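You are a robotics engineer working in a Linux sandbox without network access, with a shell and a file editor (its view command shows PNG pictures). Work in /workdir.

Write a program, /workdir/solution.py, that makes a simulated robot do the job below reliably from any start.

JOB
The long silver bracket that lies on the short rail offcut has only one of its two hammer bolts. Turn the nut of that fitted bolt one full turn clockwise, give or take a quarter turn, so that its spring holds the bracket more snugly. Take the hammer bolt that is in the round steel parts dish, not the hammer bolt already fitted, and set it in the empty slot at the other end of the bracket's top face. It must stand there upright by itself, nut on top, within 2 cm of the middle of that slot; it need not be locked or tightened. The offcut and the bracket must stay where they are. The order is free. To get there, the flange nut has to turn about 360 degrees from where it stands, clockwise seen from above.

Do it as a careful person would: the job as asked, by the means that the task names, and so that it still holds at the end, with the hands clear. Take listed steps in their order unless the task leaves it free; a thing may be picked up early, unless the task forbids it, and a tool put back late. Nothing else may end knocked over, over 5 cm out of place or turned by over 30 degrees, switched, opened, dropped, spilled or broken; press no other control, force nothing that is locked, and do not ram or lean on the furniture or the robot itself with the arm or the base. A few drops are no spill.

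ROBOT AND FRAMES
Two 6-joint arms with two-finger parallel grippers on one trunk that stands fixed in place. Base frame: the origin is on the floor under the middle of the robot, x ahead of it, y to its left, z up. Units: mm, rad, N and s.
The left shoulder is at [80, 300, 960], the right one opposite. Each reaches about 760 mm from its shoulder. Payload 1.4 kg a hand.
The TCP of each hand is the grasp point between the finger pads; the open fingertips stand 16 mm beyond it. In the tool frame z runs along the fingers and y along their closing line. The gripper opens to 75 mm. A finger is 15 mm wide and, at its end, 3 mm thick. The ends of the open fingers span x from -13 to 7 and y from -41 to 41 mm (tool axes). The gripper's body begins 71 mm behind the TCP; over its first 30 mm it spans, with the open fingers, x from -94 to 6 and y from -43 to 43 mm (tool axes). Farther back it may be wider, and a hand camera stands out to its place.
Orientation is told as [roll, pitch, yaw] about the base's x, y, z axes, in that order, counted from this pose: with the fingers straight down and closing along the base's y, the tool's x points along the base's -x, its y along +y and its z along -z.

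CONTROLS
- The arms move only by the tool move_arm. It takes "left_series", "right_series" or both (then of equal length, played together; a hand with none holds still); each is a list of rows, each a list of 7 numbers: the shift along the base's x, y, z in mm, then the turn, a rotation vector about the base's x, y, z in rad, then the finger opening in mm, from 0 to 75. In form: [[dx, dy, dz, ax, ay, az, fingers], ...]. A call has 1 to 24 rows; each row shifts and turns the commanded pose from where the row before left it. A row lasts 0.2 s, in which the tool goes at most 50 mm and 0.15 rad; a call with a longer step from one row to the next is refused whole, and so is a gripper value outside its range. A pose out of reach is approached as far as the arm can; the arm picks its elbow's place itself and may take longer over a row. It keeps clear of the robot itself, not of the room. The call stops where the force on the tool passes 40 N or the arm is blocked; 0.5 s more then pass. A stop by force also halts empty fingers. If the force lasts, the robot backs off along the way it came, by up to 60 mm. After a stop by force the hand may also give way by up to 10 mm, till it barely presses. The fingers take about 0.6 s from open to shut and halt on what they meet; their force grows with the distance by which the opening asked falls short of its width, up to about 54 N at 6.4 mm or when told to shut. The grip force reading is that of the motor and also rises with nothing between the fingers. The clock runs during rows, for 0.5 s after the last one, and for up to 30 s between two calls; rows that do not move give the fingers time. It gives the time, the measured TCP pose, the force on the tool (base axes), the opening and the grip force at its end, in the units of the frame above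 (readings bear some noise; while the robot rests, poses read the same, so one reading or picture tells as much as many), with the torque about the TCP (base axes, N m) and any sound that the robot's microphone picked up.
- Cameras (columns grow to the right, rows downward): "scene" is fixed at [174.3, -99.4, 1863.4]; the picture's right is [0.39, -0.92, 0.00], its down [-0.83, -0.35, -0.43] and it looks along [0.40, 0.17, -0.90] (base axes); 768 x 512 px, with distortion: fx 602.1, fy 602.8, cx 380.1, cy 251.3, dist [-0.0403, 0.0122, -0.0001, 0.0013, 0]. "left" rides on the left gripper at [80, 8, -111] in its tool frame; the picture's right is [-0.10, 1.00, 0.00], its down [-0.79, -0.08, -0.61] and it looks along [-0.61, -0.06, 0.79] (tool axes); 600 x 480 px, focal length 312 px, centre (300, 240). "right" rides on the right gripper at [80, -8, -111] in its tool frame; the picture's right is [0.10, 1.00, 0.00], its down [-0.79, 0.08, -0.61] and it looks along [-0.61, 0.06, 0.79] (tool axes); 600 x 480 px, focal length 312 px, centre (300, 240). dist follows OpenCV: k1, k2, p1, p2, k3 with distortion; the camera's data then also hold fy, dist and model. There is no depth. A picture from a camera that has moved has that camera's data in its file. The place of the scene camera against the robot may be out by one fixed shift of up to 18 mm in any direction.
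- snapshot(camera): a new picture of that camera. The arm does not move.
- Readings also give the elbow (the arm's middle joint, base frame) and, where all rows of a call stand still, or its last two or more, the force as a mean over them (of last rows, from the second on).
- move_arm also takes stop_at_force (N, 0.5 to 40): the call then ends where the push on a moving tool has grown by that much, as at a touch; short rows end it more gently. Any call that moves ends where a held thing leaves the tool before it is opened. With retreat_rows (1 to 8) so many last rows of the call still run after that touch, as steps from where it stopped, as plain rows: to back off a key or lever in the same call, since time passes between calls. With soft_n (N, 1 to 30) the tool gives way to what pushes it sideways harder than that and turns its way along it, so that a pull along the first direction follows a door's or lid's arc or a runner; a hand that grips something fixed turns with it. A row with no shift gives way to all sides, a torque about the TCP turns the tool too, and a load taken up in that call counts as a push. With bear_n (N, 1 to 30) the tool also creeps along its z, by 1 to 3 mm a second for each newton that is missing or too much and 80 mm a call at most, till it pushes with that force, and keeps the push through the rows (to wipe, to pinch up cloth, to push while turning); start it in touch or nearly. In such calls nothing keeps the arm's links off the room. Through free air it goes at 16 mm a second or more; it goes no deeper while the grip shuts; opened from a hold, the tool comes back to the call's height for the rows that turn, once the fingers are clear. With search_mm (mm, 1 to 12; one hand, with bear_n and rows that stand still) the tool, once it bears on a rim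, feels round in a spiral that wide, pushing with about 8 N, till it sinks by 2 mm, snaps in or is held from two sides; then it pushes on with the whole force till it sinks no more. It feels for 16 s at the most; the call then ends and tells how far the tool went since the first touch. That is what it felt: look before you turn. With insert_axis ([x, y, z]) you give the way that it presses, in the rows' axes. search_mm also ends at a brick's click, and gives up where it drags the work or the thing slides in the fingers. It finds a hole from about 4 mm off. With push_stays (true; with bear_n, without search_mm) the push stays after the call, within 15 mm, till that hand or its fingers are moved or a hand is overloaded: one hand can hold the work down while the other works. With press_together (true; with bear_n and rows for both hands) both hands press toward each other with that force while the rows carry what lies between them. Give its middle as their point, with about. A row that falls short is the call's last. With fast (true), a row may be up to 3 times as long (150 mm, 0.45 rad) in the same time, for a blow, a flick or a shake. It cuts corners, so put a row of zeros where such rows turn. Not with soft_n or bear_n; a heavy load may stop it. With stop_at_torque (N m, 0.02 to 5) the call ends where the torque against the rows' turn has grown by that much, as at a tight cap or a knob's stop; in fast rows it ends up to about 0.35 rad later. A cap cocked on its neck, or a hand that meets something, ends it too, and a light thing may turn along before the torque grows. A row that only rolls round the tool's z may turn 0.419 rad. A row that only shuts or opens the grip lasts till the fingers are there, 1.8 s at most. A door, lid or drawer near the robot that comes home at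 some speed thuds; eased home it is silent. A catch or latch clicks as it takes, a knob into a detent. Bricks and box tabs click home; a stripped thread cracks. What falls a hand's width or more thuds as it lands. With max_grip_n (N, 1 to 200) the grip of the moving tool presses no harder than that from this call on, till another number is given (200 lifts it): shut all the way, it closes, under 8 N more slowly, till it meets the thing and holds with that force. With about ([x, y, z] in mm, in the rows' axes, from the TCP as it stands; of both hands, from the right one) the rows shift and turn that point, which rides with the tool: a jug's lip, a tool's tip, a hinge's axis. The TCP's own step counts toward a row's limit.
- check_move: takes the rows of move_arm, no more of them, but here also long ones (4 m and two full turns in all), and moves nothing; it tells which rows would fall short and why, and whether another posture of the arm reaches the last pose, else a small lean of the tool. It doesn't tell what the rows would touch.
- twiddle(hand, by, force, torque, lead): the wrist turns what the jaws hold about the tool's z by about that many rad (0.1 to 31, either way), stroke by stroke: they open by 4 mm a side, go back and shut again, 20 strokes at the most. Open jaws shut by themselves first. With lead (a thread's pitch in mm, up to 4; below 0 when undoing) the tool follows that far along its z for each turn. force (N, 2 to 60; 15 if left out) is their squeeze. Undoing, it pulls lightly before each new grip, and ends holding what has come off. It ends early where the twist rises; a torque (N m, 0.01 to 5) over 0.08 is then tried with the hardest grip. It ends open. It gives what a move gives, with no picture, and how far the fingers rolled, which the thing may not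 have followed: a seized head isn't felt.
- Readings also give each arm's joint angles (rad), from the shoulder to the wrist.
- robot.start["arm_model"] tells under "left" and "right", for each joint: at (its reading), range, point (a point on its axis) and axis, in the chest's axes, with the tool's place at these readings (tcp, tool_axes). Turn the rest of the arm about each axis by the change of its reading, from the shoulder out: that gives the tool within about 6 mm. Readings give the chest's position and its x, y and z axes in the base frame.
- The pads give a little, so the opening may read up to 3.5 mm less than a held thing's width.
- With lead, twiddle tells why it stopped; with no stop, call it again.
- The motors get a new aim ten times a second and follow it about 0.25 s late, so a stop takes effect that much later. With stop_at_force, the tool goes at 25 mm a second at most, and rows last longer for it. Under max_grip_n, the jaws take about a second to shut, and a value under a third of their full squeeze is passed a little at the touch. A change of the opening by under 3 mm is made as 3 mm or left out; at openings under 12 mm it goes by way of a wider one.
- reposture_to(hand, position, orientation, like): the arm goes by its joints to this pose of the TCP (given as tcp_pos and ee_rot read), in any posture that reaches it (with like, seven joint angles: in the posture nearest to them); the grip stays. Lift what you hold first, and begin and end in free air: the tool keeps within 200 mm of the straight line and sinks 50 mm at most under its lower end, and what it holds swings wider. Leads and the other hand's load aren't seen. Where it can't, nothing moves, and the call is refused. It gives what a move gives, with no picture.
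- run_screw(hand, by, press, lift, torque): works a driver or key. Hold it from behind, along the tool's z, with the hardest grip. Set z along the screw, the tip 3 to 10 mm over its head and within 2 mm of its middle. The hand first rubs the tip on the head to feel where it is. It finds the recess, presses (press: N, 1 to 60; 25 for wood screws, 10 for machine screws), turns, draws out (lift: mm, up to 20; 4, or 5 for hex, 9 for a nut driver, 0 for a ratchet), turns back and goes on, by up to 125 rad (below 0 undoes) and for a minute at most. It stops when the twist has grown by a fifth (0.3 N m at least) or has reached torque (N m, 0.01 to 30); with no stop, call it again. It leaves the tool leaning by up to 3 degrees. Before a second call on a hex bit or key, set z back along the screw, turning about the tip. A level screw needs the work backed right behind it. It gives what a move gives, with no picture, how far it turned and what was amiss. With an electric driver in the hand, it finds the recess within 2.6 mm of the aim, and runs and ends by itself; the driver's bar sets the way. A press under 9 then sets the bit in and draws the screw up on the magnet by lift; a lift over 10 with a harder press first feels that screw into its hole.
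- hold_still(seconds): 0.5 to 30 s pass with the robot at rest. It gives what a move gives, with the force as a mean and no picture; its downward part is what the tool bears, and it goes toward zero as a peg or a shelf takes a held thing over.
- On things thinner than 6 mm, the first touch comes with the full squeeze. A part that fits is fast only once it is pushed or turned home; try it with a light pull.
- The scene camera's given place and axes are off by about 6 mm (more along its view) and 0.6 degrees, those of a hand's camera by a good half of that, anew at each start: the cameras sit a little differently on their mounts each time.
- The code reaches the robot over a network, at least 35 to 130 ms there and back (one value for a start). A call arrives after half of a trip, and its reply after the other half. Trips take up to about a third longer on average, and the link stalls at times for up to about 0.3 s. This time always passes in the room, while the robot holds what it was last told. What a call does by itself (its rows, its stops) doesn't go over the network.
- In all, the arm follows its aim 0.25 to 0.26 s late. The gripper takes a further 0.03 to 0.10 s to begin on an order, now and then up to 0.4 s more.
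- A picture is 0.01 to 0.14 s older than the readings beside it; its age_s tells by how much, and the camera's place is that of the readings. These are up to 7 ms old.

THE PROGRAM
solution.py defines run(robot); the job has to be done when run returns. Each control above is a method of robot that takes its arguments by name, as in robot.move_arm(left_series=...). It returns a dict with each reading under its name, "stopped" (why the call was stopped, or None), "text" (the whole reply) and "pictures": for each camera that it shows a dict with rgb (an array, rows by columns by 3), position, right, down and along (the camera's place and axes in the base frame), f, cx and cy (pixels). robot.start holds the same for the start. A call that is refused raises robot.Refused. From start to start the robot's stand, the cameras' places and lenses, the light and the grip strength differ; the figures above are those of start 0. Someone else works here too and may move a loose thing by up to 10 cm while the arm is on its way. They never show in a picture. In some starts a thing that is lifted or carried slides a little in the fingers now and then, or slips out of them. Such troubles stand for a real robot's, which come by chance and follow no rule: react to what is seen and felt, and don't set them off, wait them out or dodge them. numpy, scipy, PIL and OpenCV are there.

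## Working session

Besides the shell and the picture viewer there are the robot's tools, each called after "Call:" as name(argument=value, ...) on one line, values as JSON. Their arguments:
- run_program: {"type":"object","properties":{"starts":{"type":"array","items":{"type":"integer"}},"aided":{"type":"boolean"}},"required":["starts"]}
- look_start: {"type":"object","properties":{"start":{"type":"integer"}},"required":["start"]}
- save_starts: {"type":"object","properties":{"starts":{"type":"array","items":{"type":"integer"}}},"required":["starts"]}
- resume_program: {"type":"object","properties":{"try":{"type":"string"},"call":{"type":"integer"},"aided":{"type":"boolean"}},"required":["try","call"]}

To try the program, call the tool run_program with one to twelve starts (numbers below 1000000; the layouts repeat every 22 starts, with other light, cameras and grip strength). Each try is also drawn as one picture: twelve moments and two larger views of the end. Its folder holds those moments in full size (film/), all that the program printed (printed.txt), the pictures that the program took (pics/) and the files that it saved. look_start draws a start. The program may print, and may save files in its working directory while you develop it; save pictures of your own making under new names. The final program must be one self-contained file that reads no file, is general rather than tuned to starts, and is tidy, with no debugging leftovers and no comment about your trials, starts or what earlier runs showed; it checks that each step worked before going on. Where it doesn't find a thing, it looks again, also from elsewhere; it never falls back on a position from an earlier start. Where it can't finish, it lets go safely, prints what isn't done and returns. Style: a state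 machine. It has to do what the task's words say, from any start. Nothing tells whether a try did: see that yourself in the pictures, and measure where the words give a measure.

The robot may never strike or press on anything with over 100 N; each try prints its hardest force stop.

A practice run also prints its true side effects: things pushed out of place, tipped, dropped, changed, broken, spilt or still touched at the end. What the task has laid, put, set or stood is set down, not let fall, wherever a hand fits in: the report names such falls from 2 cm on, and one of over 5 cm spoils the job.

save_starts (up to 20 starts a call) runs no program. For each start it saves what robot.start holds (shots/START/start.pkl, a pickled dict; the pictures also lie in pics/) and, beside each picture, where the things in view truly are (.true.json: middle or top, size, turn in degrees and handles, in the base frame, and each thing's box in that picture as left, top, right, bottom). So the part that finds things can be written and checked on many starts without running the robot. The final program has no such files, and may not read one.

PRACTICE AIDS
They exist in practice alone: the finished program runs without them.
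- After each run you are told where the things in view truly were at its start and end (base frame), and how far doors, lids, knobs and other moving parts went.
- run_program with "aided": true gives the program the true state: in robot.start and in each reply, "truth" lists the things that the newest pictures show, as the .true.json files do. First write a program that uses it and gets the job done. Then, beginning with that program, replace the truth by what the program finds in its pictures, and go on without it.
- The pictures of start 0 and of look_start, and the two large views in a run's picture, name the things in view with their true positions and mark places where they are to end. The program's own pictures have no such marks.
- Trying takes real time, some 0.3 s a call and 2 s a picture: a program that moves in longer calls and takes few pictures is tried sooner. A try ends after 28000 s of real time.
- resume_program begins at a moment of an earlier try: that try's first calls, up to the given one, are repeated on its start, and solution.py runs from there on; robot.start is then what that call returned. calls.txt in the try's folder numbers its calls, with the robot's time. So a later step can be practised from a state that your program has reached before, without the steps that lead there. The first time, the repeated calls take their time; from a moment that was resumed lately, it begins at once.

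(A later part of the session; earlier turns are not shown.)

Call:
run_program(starts=[4400,4401,4402,4403,4404,4405,4406,4407,4408,4409,4410,4411])

```text
start 4400: the program ran to its end; ended at 239 s after 142 calls; force stops 0; side effects: none; picture: runs/030_start4400/film.png
truly, at the start (base frame, mm): flange nut middle [585.0, 212.0, 976.0], turned to 0.0 degrees (shut 0.0, open 1438.0); hammer bolt middle [610.0, -70.0, 890.0], turned 180.0 degrees; long bracket middle [569.0, 162.0, 916.0], turned 90.0 degrees; rail offcut middle [585.0, 212.0, 900.0], turned 90.0 degrees; hammer bolt middle [585.0, 212.0, 962.0], turned -180.0 degrees; sprung washer middle [585.0, 212.0, 961.0], slid to 11.0 (shut 0.0, open 18.0); sprung washer middle [610.0, -70.0, 878.0], slid to -0.0 (shut 0.0, open 18.0); flange nut middle [610.0, -70.0, 904.0], turned to 0.0 degrees (shut 0.0, open 1438.0); steel parts dish middle [610.0, -70.0, 871.0], turned 180.0 degrees; ring spanner middle [797.0, 304.0, 854.0], turned -168.0 degrees; marker pen middle [810.0, 220.0, 859.0], turned -155.0 degrees; short bracket middle [770.0, 80.0, 856.0], turned -110.0 degrees
truly, at the end (base frame, mm): flange nut middle [585.0, 212.0, 974.0], turned to 359.2 degrees (shut 0.0, open 1438.0); hammer bolt middle [582.0, 111.0, 976.0], turned -179.0 degrees; long bracket middle [569.0, 162.0, 916.0], turned 90.0 degrees; sprung washer middle [585.0, 212.0, 961.0], slid to 11.0 (shut 0.0, open 18.0); hammer bolt middle [585.0, 212.0, 962.0], turned 179.0 degrees; rail offcut middle [585.0, 212.0, 900.0], turned 90.0 degrees; flange nut middle [582.0, 111.0, 990.0], turned to 0.0 degrees (shut 0.0, open 1438.0); sprung washer middle [582.0, 111.0, 964.0], slid to -0.0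 (shut 0.0, open 18.0); steel parts dish middle [610.0, -70.0, 871.0], turned -180.0 degrees
truly, parts that move: flange nut turns from 0 (shut) to 1438 (open) degrees: 0 at the start, 0 to 97.6 on the way, 97.6 at the end; sprung washer slides from 0 (shut) to 18 (open) mm: 11 at the start, -0 to 11 on the way, -0 at the end; flange nut turns from 0 (shut) to 1438 (open) degrees: 0 at the start, 0 to 0 on the way, -0 at the end; flange nut turns from 0 (shut) to 1438 (open) degrees: 127.6 at the start, 127.6 to 307.9 on the way, 307.9 at the end; flange nut turns from 0 (shut) to 1438 (open) degrees: 334 at the start, 334 to 359.3 on the way, 359.2 at the end; flange nut turns from 0 (shut) to 1438 (open) degrees: 0 at the start, 0 to 0 on the way, 0 at the end; flange nut turns from 0 (shut) to 1438 (open) degrees: 0 at the start, 0 to 0 on the way, 0 at the end; flange nut turns from 0 (shut) to 1438 (open) degrees: 0 at the start, 0 to 0 on the way, 0 at the end

start 4401: the program ran to its end; ended at 222 s after 138 calls; force stops 0; side effects: none; picture: runs/030_start4401/film.png
truly, at the start (base frame, mm): flange nut middle [535.0, 112.0, 976.0], turned to 0.0 degrees (shut 0.0, open 1438.0); hammer bolt middle [560.0, -170.0, 890.0], turned 180.0 degrees; long bracket middle [519.0, 62.0, 916.0], turned 90.0 degrees; sprung washer middle [560.0, -170.0, 878.0], slid to -0.0 (shut 0.0, open 18.0); flange nut middle [560.0, -170.0, 904.0], turned to 0.0 degrees (shut 0.0, open 1438.0); steel parts dish middle [560.0, -170.0, 871.0], turned 180.0 degrees; rail offcut middle [535.0, 112.0, 900.0], turned 90.0 degrees; hammer bolt middle [535.0, 112.0, 962.0], turned -180.0 degrees; sprung washer middle [535.0, 112.0, 961.0], slid to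 11.0 (shut 0.0, open 18.0); short bracket middle [720.0, -20.0, 856.0], turned -110.0 degrees; ring spanner middle [747.0, 204.0, 854.0], turned -168.0 degrees
truly, at the end (base frame, mm): flange nut middle [535.0, 112.0, 974.0], turned to 361.2 degrees (shut 0.0, open 1438.0); hammer bolt middle [532.0, 11.0, 976.0], turned -179.0 degrees; long bracket middle [519.0, 62.0, 916.0], turned 90.0 degrees; sprung washer middle [535.0, 112.0, 961.0], slid to 11.0 (shut 0.0, open 18.0); hammer bolt middle [535.0, 112.0, 962.0], turned 179.0 degrees; rail offcut middle [535.0, 112.0, 900.0], turned 90.0 degrees; steel parts dish middle [560.0, -170.0, 871.0], turned -180.0 degrees; flange nut middle [532.0, 11.0, 990.0], turned to -0.0 degrees (shut 0.0, open 1438.0); sprung washer middle [532.0, 11.0, 964.0], slid to -0.0 (shut 0.0, open 18.0)
truly, parts that move: flange nut turns from 0 (shut) to 1438 (open) degrees: 0 at the start, 0 to 77.9 on the way, 77.9 at the end; sprung washer slides from 0 (shut) to 18 (open) mm: -0 at the start, -0 to 11 on the way, -0 at the end; flange nut turns from 0 (shut) to 1438 (open) degrees: 0 at the start, 0 to 0 on the way, -0 at the end; flange nut turns from 0 (shut) to 1438 (open) degrees: 107.4 at the start, 107.4 to 287.2 on the way, 287.2 at the end; flange nut turns from 0 (shut) to 1438 (open) degrees: 316.8 at the start, 316.8 to 361.2 on the way, 361.2 at the end; flange nut turns from 0 (shut) to 1438 (open) degrees: 0 at the start, 0 to 0 on the way, 0 at the end; flange nut turns from 0 (shut) to 1438 (open) degrees: 0 at the start, 0 to 0 on the way, 0 at the end; flange nut turns from 0 (shut) to 1438 (open) degrees: 0 at the start, 0 to 0 on the way, 0 at the end

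start 4402: the program ran to its end; ended at 224 s after 140 calls; force stops 0; side effects: none; picture: runs/030_start4402/film.png
truly, at the start (base frame, mm): flange nut middle [535.0, 162.0, 976.0], turned to 0.0 degrees (shut 0.0, open 1438.0); hammer bolt middle [560.0, -120.0, 890.0], turned 180.0 degrees; long bracket middle [519.0, 112.0, 916.0], turned 90.0 degrees; sprung washer middle [560.0, -120.0, 878.0], slid to -0.0 (shut 0.0, open 18.0); flange nut middle [560.0, -120.0, 904.0], turned to 0.0 degrees (shut 0.0, open 1438.0); steel parts dish middle [560.0, -120.0, 871.0], turned 180.0 degrees; rail offcut middle [535.0, 162.0, 900.0], turned 90.0 degrees; hammer bolt middle [535.0, 162.0, 962.0], turned -180.0 degrees; sprung washer middle [535.0, 162.0, 961.0], slid to 11.0 (shut 0.0, open 18.0); ring spanner middle [747.0, 254.0, 854.0], turned -168.0 degrees
truly, at the end (base frame, mm): flange nut middle [535.0, 162.0, 974.0], turned to 362.3 degrees (shut 0.0, open 1438.0); hammer bolt middle [532.0, 62.0, 976.0], turned 180.0 degrees; long bracket middle [519.0, 112.0, 916.0], turned 90.0 degrees; sprung washer middle [535.0, 162.0, 961.0], slid to 11.0 (shut 0.0, open 18.0); hammer bolt middle [535.0, 162.0, 962.0], turned 180.0 degrees; rail offcut middle [535.0, 162.0, 900.0], turned 90.0 degrees; flange nut middle [532.0, 62.0, 990.0], turned to 0.0 degrees (shut 0.0, open 1438.0); sprung washer middle [532.0, 62.0, 964.0], slid to -0.0 (shut 0.0, open 18.0); steel parts dish middle [560.0, -120.0, 871.0], turned -180.0 degrees
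truly, parts that move: flange nut turns from 0 (shut) to 1438 (open) degrees: 0 at the start, 0 to 102.7 on the way, 102.7 at the end; sprung washer slides from 0 (shut) to 18 (open) mm: -0 at the start, -0 to 11 on the way, -0 at the end; flange nut turns from 0 (shut) to 1438 (open) degrees: 0 at the start, 0 to 0 on the way, -0 at the end; flange nut turns from 0 (shut) to 1438 (open) degrees: 133.7 at the start, 133.7 to 284.5 on the way, 284.5 at the end; flange nut turns from 0 (shut) to 1438 (open) degrees: 313.6 at the start, 313.6 to 362.4 on the way, 362.3 at the end; flange nut turns from 0 (shut) to 1438 (open) degrees: 0 at the start, 0 to 0 on the way, 0 at the end; flange nut turns from 0 (shut) to 1438 (open) degrees: 0 at the start, 0 to 0 on the way, 0 at the end; flange nut turns from 0 (shut) to 1438 (open) degrees: 0 at the start, 0 to 0 on the way, 0 at the end

start 4403: the program ran to its end; ended at 216 s after 133 calls; force stops 0; side effects: none; picture: runs/030_start4403/film.png
truly, at the start (base frame, mm): flange nut middle [585.0, 212.0, 976.0], turned to 0.0 degrees (shut 0.0, open 1438.0); hammer bolt middle [610.0, -70.0, 890.0], turned 180.0 degrees; long bracket middle [569.0, 162.0, 916.0], turned 90.0 degrees; rail offcut middle [585.0, 212.0, 900.0], turned 90.0 degrees; hammer bolt middle [585.0, 212.0, 962.0], turned -180.0 degrees; sprung washer middle [585.0, 212.0, 961.0], slid to 11.0 (shut 0.0, open 18.0); sprung washer middle [610.0, -70.0, 878.0], slid to -0.0 (shut 0.0, open 18.0); flange nut middle [610.0, -70.0, 904.0], turned to 0.0 degrees (shut 0.0, open 1438.0); steel parts dish middle [610.0, -70.0, 871.0], turned 180.0 degrees; ring spanner middle [797.0, 304.0, 854.0], turned -168.0 degrees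; marker pen middle [810.0, 220.0, 859.0], turned -155.0 degrees; short bracket middle [770.0, 80.0, 856.0], turned -110.0 degrees
truly, at the end (base frame, mm): flange nut middle [585.0, 212.0, 974.0], turned to 360.2 degrees (shut 0.0, open 1438.0); hammer bolt middle [582.0, 111.0, 976.0], turned -180.0 degrees; long bracket middle [569.0, 162.0, 916.0], turned 90.0 degrees; sprung washer middle [585.0, 212.0, 961.0], slid to 11.0 (shut 0.0, open 18.0); hammer bolt middle [585.0, 212.0, 962.0], turned 180.0 degrees; rail offcut middle [585.0, 212.0, 900.0], turned 90.0 degrees; flange nut middle [582.0, 111.0, 990.0], turned to 0.0 degrees (shut 0.0, open 1438.0); sprung washer middle [582.0, 111.0, 964.0], slid to -0.0 (shut 0.0, open 18.0); steel parts dish middle [610.0, -70.0, 871.0], turned -180.0 degrees
truly, parts that move: flange nut turns from 0 (shut) to 1438 (open) degrees: 0 at the start, 0 to 97.4 on the way, 97.4 at the end; sprung washer slides from 0 (shut) to 18 (open) mm: 11 at the start, -0 to 11 on the way, -0 at the end; flange nut turns from 0 (shut) to 1438 (open) degrees: 0 at the start, 0 to 0 on the way, -0 at the end; flange nut turns from 0 (shut) to 1438 (open) degrees: 127.3 at the start, 127.3 to 308.5 on the way, 308.5 at the end; flange nut turns from 0 (shut) to 1438 (open) degrees: 334.4 at the start, 334.4 to 360.2 on the way, 360.2 at the end; flange nut turns from 0 (shut) to 1438 (open) degrees: 0 at the start, 0 to 0 on the way, 0 at the end; flange nut turns from 0 (shut) to 1438 (open) degrees: 0 at the start, 0 to 0 on the way, 0 at the end; flange nut turns from 0 (shut) to 1438 (open) degrees: 0 at the start, 0 to 0 on the way, 0 at the end

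start 4404: the program ran to its end; ended at 204 s after 123 calls; force stops 0; side effects: none; picture: runs/030_start4404/film.png
truly, at the start (base frame, mm): flange nut middle [535.0, 112.0, 976.0], turned to 0.0 degrees (shut 0.0, open 1438.0); hammer bolt middle [560.0, -170.0, 890.0], turned 180.0 degrees; long bracket middle [519.0, 62.0, 916.0], turned 90.0 degrees; sprung washer middle [560.0, -170.0, 878.0], slid to -0.0 (shut 0.0, open 18.0); flange nut middle [560.0, -170.0, 904.0], turned to 0.0 degrees (shut 0.0, open 1438.0); steel parts dish middle [560.0, -170.0, 871.0], turned 180.0 degrees; rail offcut middle [535.0, 112.0, 900.0], turned 90.0 degrees; hammer bolt middle [535.0, 112.0, 962.0], turned -180.0 degrees; sprung washer middle [535.0, 112.0, 961.0], slid to 11.0 (shut 0.0, open 18.0); short bracket middle [720.0, -20.0, 856.0], turned -110.0 degrees
truly, at the end (base frame, mm): flange nut middle [535.0, 112.0, 974.0], turned to 362.3 degrees (shut 0.0, open 1438.0); hammer bolt middle [532.0, 11.0, 976.0], turned 180.0 degrees; long bracket middle [519.0, 62.0, 916.0], turned 90.0 degrees; sprung washer middle [535.0, 112.0, 961.0], slid to 11.0 (shut 0.0, open 18.0); hammer bolt middle [535.0, 112.0, 962.0], turned 180.0 degrees; rail offcut middle [535.0, 112.0, 900.0], turned 90.0 degrees; steel parts dish middle [560.0, -170.0, 871.0], turned -180.0 degrees; flange nut middle [532.0, 11.0, 990.0], turned to 0.0 degrees (shut 0.0, open 1438.0); sprung washer middle [532.0, 11.0, 964.0], slid to -0.0 (shut 0.0, open 18.0)
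truly, parts that move: flange nut turns from 0 (shut) to 1438 (open) degrees: 0 at the start, 0 to 78.1 on the way, 78.1 at the end; sprung washer slides from 0 (shut) to 18 (open) mm: -0 at the start, -0 to 11 on the way, -0 at the end; flange nut turns from 0 (shut) to 1438 (open) degrees: 0 at the start, 0 to 0 on the way, 0 at the end; flange nut turns from 0 (shut) to 1438 (open) degrees: 108.8 at the start, 108.8 to 287.3 on the way, 287.3 at the end; flange nut turns from 0 (shut) to 1438 (open) degrees: 317.7 at the start, 317.7 to 362.4 on the way, 362.3 at the end; flange nut turns from 0 (shut) to 1438 (open) degrees: -0 at the start, -0 to -0 on the way, -0 at the end; flange nut turns from 0 (shut) to 1438 (open) degrees: 0 at the start, 0 to 0 on the way, 0 at the end; flange nut turns from 0 (shut) to 1438 (open) degrees: 0 at the start, 0 to 0 on the way, 0 at the end

start 4405: the program ran to its end; ended at 213 s after 128 calls; force stops 0; side effects: none; picture: runs/030_start4405/film.png
truly, at the start (base frame, mm): flange nut middle [535.0, 162.0, 976.0], turned to 0.0 degrees (shut 0.0, open 1438.0); hammer bolt middle [560.0, -120.0, 890.0], turned 180.0 degrees; long bracket middle [519.0, 112.0, 916.0], turned 90.0 degrees; sprung washer middle [560.0, -120.0, 878.0], slid to -0.0 (shut 0.0, open 18.0); flange nut middle [560.0, -120.0, 904.0], turned to 0.0 degrees (shut 0.0, open 1438.0); steel parts dish middle [560.0, -120.0, 871.0], turned 180.0 degrees; rail offcut middle [535.0, 162.0, 900.0], turned 90.0 degrees; hammer bolt middle [535.0, 162.0, 962.0], turned -180.0 degrees; sprung washer middle [535.0, 162.0, 961.0], slid to 11.0 (shut 0.0, open 18.0); ring spanner middle [747.0, 254.0, 854.0], turned -168.0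 degrees
truly, at the end (base frame, mm): flange nut middle [534.0, 162.0, 974.0], turned to 364.9 degrees (shut 0.0, open 1438.0); hammer bolt middle [533.0, 62.0, 976.0], turned 180.0 degrees; long bracket middle [519.0, 112.0, 916.0], turned 90.0 degrees; sprung washer middle [534.0, 162.0, 961.0], slid to 11.0 (shut 0.0, open 18.0); hammer bolt middle [534.0, 162.0, 962.0], turned -178.0 degrees; rail offcut middle [535.0, 162.0, 900.0], turned 90.0 degrees; flange nut middle [533.0, 62.0, 990.0], turned to -0.0 degrees (shut 0.0, open 1438.0); sprung washer middle [533.0, 62.0, 964.0], slid to -0.0 (shut 0.0, open 18.0); steel parts dish middle [560.0, -120.0, 871.0], turned -180.0 degrees
truly, parts that move: flange nut turns from 0 (shut) to 1438 (open) degrees: 0 at the start, 0 to 71.5 on the way, 71.5 at the end; sprung washer slides from 0 (shut) to 18 (open) mm: -0 at the start, -0 to 11 on the way, -0 at the end; flange nut turns from 0 (shut) to 1438 (open) degrees: 0 at the start, 0 to 0 on the way, 0 at the end; flange nut turns from 0 (shut) to 1438 (open) degrees: 73.5 at the start, 73.5 to 73.5 on the way, 73.5 at the end; flange nut turns from 0 (shut) to 1438 (open) degrees: 104 at the start, 104 to 263.5 on the way, 263.5 at the end; flange nut turns from 0 (shut) to 1438 (open) degrees: 263.9 at the start, 263.9 to 288.7 on the way, 288.7 at the end; flange nut turns from 0 (shut) to 1438 (open) degrees: 314 at the start, 314 to 364.9 on the way, 364.9 at the end; flange nut turns from 0 (shut) to 1438 (open) degrees: -0 at the start, -0 to -0 on the way, -0 at the end

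start 4406: the program ran to its end; ended at 243 s after 147 calls; force stops 0; side effects: none; picture: runs/030_start4406/film.png
truly, at the start (base frame, mm): flange nut middle [585.0, 212.0, 976.0], turned to 0.0 degrees (shut 0.0, open 1438.0); hammer bolt middle [610.0, -70.0, 890.0], turned 180.0 degrees; long bracket middle [569.0, 162.0, 916.0], turned 90.0 degrees; rail offcut middle [585.0, 212.0, 900.0], turned 90.0 degrees; hammer bolt middle [585.0, 212.0, 962.0], turned -180.0 degrees; sprung washer middle [585.0, 212.0, 961.0], slid to 11.0 (shut 0.0, open 18.0); sprung washer middle [610.0, -70.0, 878.0], slid to -0.0 (shut 0.0, open 18.0); flange nut middle [610.0, -70.0, 904.0], turned to 0.0 degrees (shut 0.0, open 1438.0); steel parts dish middle [610.0, -70.0, 871.0], turned 180.0 degrees; ring spanner middle [797.0, 304.0, 854.0], turned -168.0 degrees; marker pen middle [810.0, 220.0, 859.0], turned -155.0 degrees; short bracket middle [770.0, 80.0, 856.0], turned -110.0 degrees
truly, at the end (base frame, mm): flange nut middle [585.0, 212.0, 974.0], turned to 359.7 degrees (shut 0.0, open 1438.0); hammer bolt middle [582.0, 111.0, 976.0], turned -180.0 degrees; long bracket middle [569.0, 162.0, 916.0], turned 90.0 degrees; sprung washer middle [585.0, 212.0, 961.0], slid to 11.0 (shut 0.0, open 18.0); hammer bolt middle [585.0, 212.0, 962.0], turned 178.0 degrees; rail offcut middle [585.0, 212.0, 900.0], turned 90.0 degrees; flange nut middle [582.0, 111.0, 990.0], turned to 0.0 degrees (shut 0.0, open 1438.0); sprung washer middle [582.0, 111.0, 964.0], slid to -0.0 (shut 0.0, open 18.0); steel parts dish middle [610.0, -70.0, 871.0], turned -180.0 degrees
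truly, parts that move: flange nut turns from 0 (shut) to 1438 (open) degrees: 0 at the start, 0 to 97.2 on the way, 97.2 at the end; sprung washer slides from 0 (shut) to 18 (open) mm: 11 at the start, -0 to 11 on the way, -0 at the end; flange nut turns from 0 (shut) to 1438 (open) degrees: 0 at the start, 0 to 0 on the way, -0 at the end; flange nut turns from 0 (shut) to 1438 (open) degrees: 126.5 at the start, 126.5 to 308.6 on the way, 308.6 at the end; flange nut turns from 0 (shut) to 1438 (open) degrees: 334.2 at the start, 334.2 to 359.7 on the way, 359.7 at the end; flange nut turns from 0 (shut) to 1438 (open) degrees: 0 at the start, 0 to 0 on the way, 0 at the end; flange nut turns from 0 (shut) to 1438 (open) degrees: 0 at the start, 0 to 0 on the way, 0 at the end; flange nut turns from 0 (shut) to 1438 (open) degrees: 0 at the start, 0 to 0 on the way, 0 at the end

start 4407: the program ran to its end; ended at 211 s after 125 calls; force stops 0; side effects: none; picture: runs/030_start4407/film.png
truly, at the start (base frame, mm): flange nut middle [535.0, 112.0, 976.0], turned to 0.0 degrees (shut 0.0, open 1438.0); hammer bolt middle [560.0, -170.0, 890.0], turned 180.0 degrees; long bracket middle [519.0, 62.0, 916.0], turned 90.0 degrees; sprung washer middle [560.0, -170.0, 878.0], slid to -0.0 (shut 0.0, open 18.0); flange nut middle [560.0, -170.0, 904.0], turned to 0.0 degrees (shut 0.0, open 1438.0); steel parts dish middle [560.0, -170.0, 871.0], turned 180.0 degrees; rail offcut middle [535.0, 112.0, 900.0], turned 90.0 degrees; hammer bolt middle [535.0, 112.0, 962.0], turned -180.0 degrees; sprung washer middle [535.0, 112.0, 961.0], slid to 11.0 (shut 0.0, open 18.0); short bracket middle [720.0, -20.0, 856.0], turned -110.0 degrees
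truly, at the end (base frame, mm): flange nut middle [534.0, 112.0, 974.0], turned to 367.6 degrees (shut 0.0, open 1438.0); hammer bolt middle [532.0, 12.0, 976.0], turned -179.0 degrees; long bracket middle [519.0, 62.0, 916.0], turned 90.0 degrees; sprung washer middle [534.0, 112.0, 961.0], slid to 11.0 (shut 0.0, open 18.0); hammer bolt middle [534.0, 112.0, 962.0], turned 179.0 degrees; rail offcut middle [535.0, 112.0, 900.0], turned 90.0 degrees; steel parts dish middle [560.0, -170.0, 871.0], turned -180.0 degrees; flange nut middle [532.0, 12.0, 990.0], turned to 0.0 degrees (shut 0.0, open 1438.0); sprung washer middle [532.0, 12.0, 964.0], slid to -0.0 (shut 0.0, open 18.0)
truly, parts that move: flange nut turns from 0 (shut) to 1438 (open) degrees: 0 at the start, 0 to 80.3 on the way, 80.3 at the end; sprung washer slides from 0 (shut) to 18 (open) mm: -0 at the start, -0 to 11 on the way, -0 at the end; flange nut turns from 0 (shut) to 1438 (open) degrees: 0 at the start, 0 to 0 on the way, 0 at the end; flange nut turns from 0 (shut) to 1438 (open) degrees: 111.3 at the start, 111.3 to 263.6 on the way, 263.6 at the end; flange nut turns from 0 (shut) to 1438 (open) degrees: 265.1 at the start, 265.1 to 294.2 on the way, 294.2 at the end; flange nut turns from 0 (shut) to 1438 (open) degrees: 323.4 at the start, 323.4 to 367.6 on the way, 367.6 at the end; flange nut turns from 0 (shut) to 1438 (open) degrees: -0 at the start, -0 to -0 on the way, -0 at the end; flange nut turns from 0 (shut) to 1438 (open) degrees: 0 at the start, 0 to 0 on the way, 0 at the end

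start 4408: the program ran to its end; ended at 223 s after 131 calls; force stops 0; side effects: none; picture: runs/030_start4408/film.png
truly, at the start (base frame, mm): flange nut middle [535.0, 162.0, 976.0], turned to 0.0 degrees (shut 0.0, open 1438.0); hammer bolt middle [560.0, -120.0, 890.0], turned 180.0 degrees; long bracket middle [519.0, 112.0, 916.0], turned 90.0 degrees; sprung washer middle [560.0, -120.0, 878.0], slid to -0.0 (shut 0.0, open 18.0); flange nut middle [560.0, -120.0, 904.0], turned to 0.0 degrees (shut 0.0, open 1438.0); steel parts dish middle [560.0, -120.0, 871.0], turned 180.0 degrees; rail offcut middle [535.0, 162.0, 900.0], turned 90.0 degrees; hammer bolt middle [535.0, 162.0, 962.0], turned -180.0 degrees; sprung washer middle [535.0, 162.0, 961.0], slid to 11.0 (shut 0.0, open 18.0); ring spanner middle [747.0, 254.0, 854.0], turned -168.0 degrees
truly, at the end (base frame, mm): flange nut middle [535.0, 162.0, 974.0], turned to 361.0 degrees (shut 0.0, open 1438.0); hammer bolt middle [532.0, 62.0, 976.0], turned 180.0 degrees; long bracket middle [519.0, 112.0, 916.0], turned 90.0 degrees; sprung washer middle [535.0, 162.0, 961.0], slid to 11.0 (shut 0.0, open 18.0); hammer bolt middle [535.0, 162.0, 962.0], turned 180.0 degrees; rail offcut middle [535.0, 162.0, 900.0], turned 90.0 degrees; flange nut middle [532.0, 62.0, 990.0], turned to 0.8 degrees (shut 0.0, open 1438.0); sprung washer middle [532.0, 62.0, 964.0], slid to -0.0 (shut 0.0, open 18.0); steel parts dish middle [560.0, -120.0, 871.0], turned -180.0 degrees
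truly, parts that move: flange nut turns from 0 (shut) to 1438 (open) degrees: 0 at the start, 0 to 72.4 on the way, 72.4 at the end; sprung washer slides from 0 (shut) to 18 (open) mm: -0 at the start, -0 to 11 on the way, -0 at the end; flange nut turns from 0 (shut) to 1438 (open) degrees: 0 at the start, 0 to 0 on the way, 0 at the end; flange nut turns from 0 (shut) to 1438 (open) degrees: 103.3 at the start, 103.3 to 282.7 on the way, 282.7 at the end; flange nut turns from 0 (shut) to 1438 (open) degrees: 312 at the start, 312 to 361 on the way, 361 at the end; flange nut turns from 0 (shut) to 1438 (open) degrees: -0 at the start, -0 to -0 on the way, -0 at the end; flange nut turns from 0 (shut) to 1438 (open) degrees: 0 at the start, 0 to 0 on the way, 0 at the end; flange nut turns from 0 (shut) to 1438 (open) degrees: 0 at the start, 0 to 0 on the way, 0 at the end

start 4409: the program ran to its end; ended at 216 s after 129 calls; force stops 0; side effects: none; picture: runs/030_start4409/film.png
truly, at the start (base frame, mm): flange nut middle [535.0, 112.0, 976.0], turned to 0.0 degrees (shut 0.0, open 1438.0); hammer bolt middle [560.0, -170.0, 890.0], turned 180.0 degrees; long bracket middle [519.0, 62.0, 916.0], turned 90.0 degrees; sprung washer middle [560.0, -170.0, 878.0], slid to -0.0 (shut 0.0, open 18.0); flange nut middle [560.0, -170.0, 904.0], turned to 0.0 degrees (shut 0.0, open 1438.0); steel parts dish middle [560.0, -170.0, 871.0], turned 180.0 degrees; rail offcut middle [535.0, 112.0, 900.0], turned 90.0 degrees; hammer bolt middle [535.0, 112.0, 962.0], turned -180.0 degrees; sprung washer middle [535.0, 112.0, 961.0], slid to 11.0 (shut 0.0, open 18.0); short bracket middle [720.0, -20.0, 856.0], turned -110.0 degrees
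truly, at the end (base frame, mm): flange nut middle [535.0, 112.0, 974.0], turned to 361.7 degrees (shut 0.0, open 1438.0); hammer bolt middle [532.0, 11.0, 976.0], turned -180.0 degrees; long bracket middle [519.0, 62.0, 916.0], turned 90.0 degrees; sprung washer middle [535.0, 112.0, 961.0], slid to 11.0 (shut 0.0, open 18.0); hammer bolt middle [535.0, 112.0, 962.0], turned 180.0 degrees; rail offcut middle [535.0, 112.0, 900.0], turned 90.0 degrees; steel parts dish middle [560.0, -170.0, 871.0], turned 180.0 degrees; flange nut middle [532.0, 11.0, 990.0], turned to 0.0 degrees (shut 0.0, open 1438.0); sprung washer middle [532.0, 11.0, 964.0], slid to -0.0 (shut 0.0, open 18.0); ring spanner middle [747.0, 204.0, 854.0], turned -168.0 degrees
truly, parts that move: flange nut turns from 0 (shut) to 1438 (open) degrees: 0 at the start, 0 to 79.3 on the way, 79.3 at the end; sprung washer slides from 0 (shut) to 18 (open) mm: -0 at the start, -0 to 11 on the way, -0 at the end; flange nut turns from 0 (shut) to 1438 (open) degrees: 0 at the start, 0 to 0 on the way, 0 at the end; flange nut turns from 0 (shut) to 1438 (open) degrees: 108.8 at the start, 108.8 to 289.6 on the way, 289.6 at the end; flange nut turns from 0 (shut) to 1438 (open) degrees: 319.5 at the start, 319.5 to 361.7 on the way, 361.7 at the end; flange nut turns from 0 (shut) to 1438 (open) degrees: 0 at the start, 0 to 0 on the way, 0 at the end; flange nut turns from 0 (shut) to 1438 (open) degrees: 0 at the start, 0 to 0 on the way, 0 at the end; flange nut turns from 0 (shut) to 1438 (open) degrees: 0 at the start, 0 to 0 on the way, 0 at the end

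start 4410: the program ran to its end; ended at 227 s after 143 calls; force stops 0; side effects: none; picture: runs/030_start4410/film.png
truly, at the start (base frame, mm): flange nut middle [535.0, 162.0, 976.0], turned to 0.0 degrees (shut 0.0, open 1438.0); hammer bolt middle [560.0, -120.0, 890.0], turned 180.0 degrees; long bracket middle [519.0, 112.0, 916.0], turned 90.0 degrees; sprung washer middle [560.0, -120.0, 878.0], slid to -0.0 (shut 0.0, open 18.0); flange nut middle [560.0, -120.0, 904.0], turned to 0.0 degrees (shut 0.0, open 1438.0); steel parts dish middle [560.0, -120.0, 871.0], turned 180.0 degrees; rail offcut middle [535.0, 162.0, 900.0], turned 90.0 degrees; hammer bolt middle [535.0, 162.0, 962.0], turned -180.0 degrees; sprung washer middle [535.0, 162.0, 961.0], slid to 11.0 (shut 0.0, open 18.0); ring spanner middle [747.0, 254.0, 854.0], turned -168.0 degrees
truly, at the end (base frame, mm): flange nut middle [535.0, 162.0, 974.0], turned to 361.3 degrees (shut 0.0, open 1438.0); hammer bolt middle [533.0, 62.0, 976.0], turned -180.0 degrees; long bracket middle [519.0, 112.0, 916.0], turned 90.0 degrees; sprung washer middle [535.0, 162.0, 961.0], slid to 11.0 (shut 0.0, open 18.0); hammer bolt middle [535.0, 162.0, 962.0], turned 179.0 degrees; rail offcut middle [535.0, 162.0, 900.0], turned 90.0 degrees; flange nut middle [533.0, 62.0, 990.0], turned to -0.0 degrees (shut 0.0, open 1438.0); sprung washer middle [533.0, 62.0, 964.0], slid to -0.0 (shut 0.0, open 18.0); steel parts dish middle [560.0, -120.0, 871.0], turned -180.0 degrees; ring spanner middle [747.0, 254.0, 854.0], turned -168.0 degrees
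truly, parts that move: flange nut turns from 0 (shut) to 1438 (open) degrees: 0 at the start, 0 to 75.8 on the way, 75.8 at the end; sprung washer slides from 0 (shut) to 18 (open) mm: -0 at the start, -0 to 11 on the way, -0 at the end; flange nut turns from 0 (shut) to 1438 (open) degrees: 0 at the start, 0 to 0 on the way, -0 at the end; flange nut turns from 0 (shut) to 1438 (open) degrees: 104.9 at the start, 104.9 to 285 on the way, 285 at the end; flange nut turns from 0 (shut) to 1438 (open) degrees: 314.2 at the start, 314.2 to 361.3 on the way, 361.3 at the end; flange nut turns from 0 (shut) to 1438 (open) degrees: 0 at the start, 0 to 0 on the way, 0 at the end; flange nut turns from 0 (shut) to 1438 (open) degrees: 0 at the start, 0 to 0 on the way, 0 at the end; flange nut turns from 0 (shut) to 1438 (open) degrees: 0 at the start, 0 to 0 on the way, 0 at the end

start 4411: the program ran to its end; ended at 229 s after 138 calls; force stops 0; side effects: none; picture: runs/030_start4411/film.png
truly, at the start (base frame, mm): flange nut middle [535.0, 112.0, 976.0], turned to 0.0 degrees (shut 0.0, open 1438.0); hammer bolt middle [560.0, -170.0, 890.0], turned 180.0 degrees; long bracket middle [519.0, 62.0, 916.0], turned 90.0 degrees; sprung washer middle [560.0, -170.0, 878.0], slid to -0.0 (shut 0.0, open 18.0); flange nut middle [560.0, -170.0, 904.0], turned to 0.0 degrees (shut 0.0, open 1438.0); steel parts dish middle [560.0, -170.0, 871.0], turned 180.0 degrees; rail offcut middle [535.0, 112.0, 900.0], turned 90.0 degrees; hammer bolt middle [535.0, 112.0, 962.0], turned -180.0 degrees; sprung washer middle [535.0, 112.0, 961.0], slid to 11.0 (shut 0.0, open 18.0); short bracket middle [720.0, -20.0, 856.0], turned -110.0 degrees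; ring spanner middle [747.0, 204.0, 854.0], turned -168.0 degrees
truly, at the end (base frame, mm): flange nut middle [534.0, 112.0, 974.0], turned to 362.3 degrees (shut 0.0, open 1438.0); hammer bolt middle [532.0, 11.0, 976.0], turned 180.0 degrees; long bracket middle [519.0, 62.0, 916.0], turned 90.0 degrees; sprung washer middle [534.0, 112.0, 961.0], slid to 11.0 (shut 0.0, open 18.0); hammer bolt middle [534.0, 112.0, 962.0], turned -179.0 degrees; rail offcut middle [535.0, 112.0, 900.0], turned 90.0 degrees; steel parts dish middle [560.0, -170.0, 871.0], turned -180.0 degrees; flange nut middle [532.0, 11.0, 990.0], turned to 0.0 degrees (shut 0.0, open 1438.0); sprung washer middle [532.0, 11.0, 964.0], slid to -0.0 (shut 0.0, open 18.0)
truly, parts that move: flange nut turns from 0 (shut) to 1438 (open) degrees: 0 at the start, 0 to 77.6 on the way, 77.6 at the end; sprung washer slides from 0 (shut) to 18 (open) mm: -0 at the start, -0 to 11 on the way, -0 at the end; flange nut turns from 0 (shut) to 1438 (open) degrees: 0 at the start, 0 to 0 on the way, -0 at the end; flange nut turns from 0 (shut) to 1438 (open) degrees: 107.8 at the start, 107.8 to 288.4 on the way, 288.4 at the end; flange nut turns from 0 (shut) to 1438 (open) degrees: 318.2 at the start, 318.2 to 318.2 on the way, 318.2 at the end; flange nut turns from 0 (shut) to 1438 (open) degrees: 320.9 at the start, 320.9 to 362.4 on the way, 362.3 at the end; flange nut turns from 0 (shut) to 1438 (open) degrees: 0 at the start, 0 to 0 on the way, 0 at the end; flange nut turns from 0 (shut) to 1438 (open) degrees: 0 at the start, 0 to 0 on the way, 0 at the end
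```

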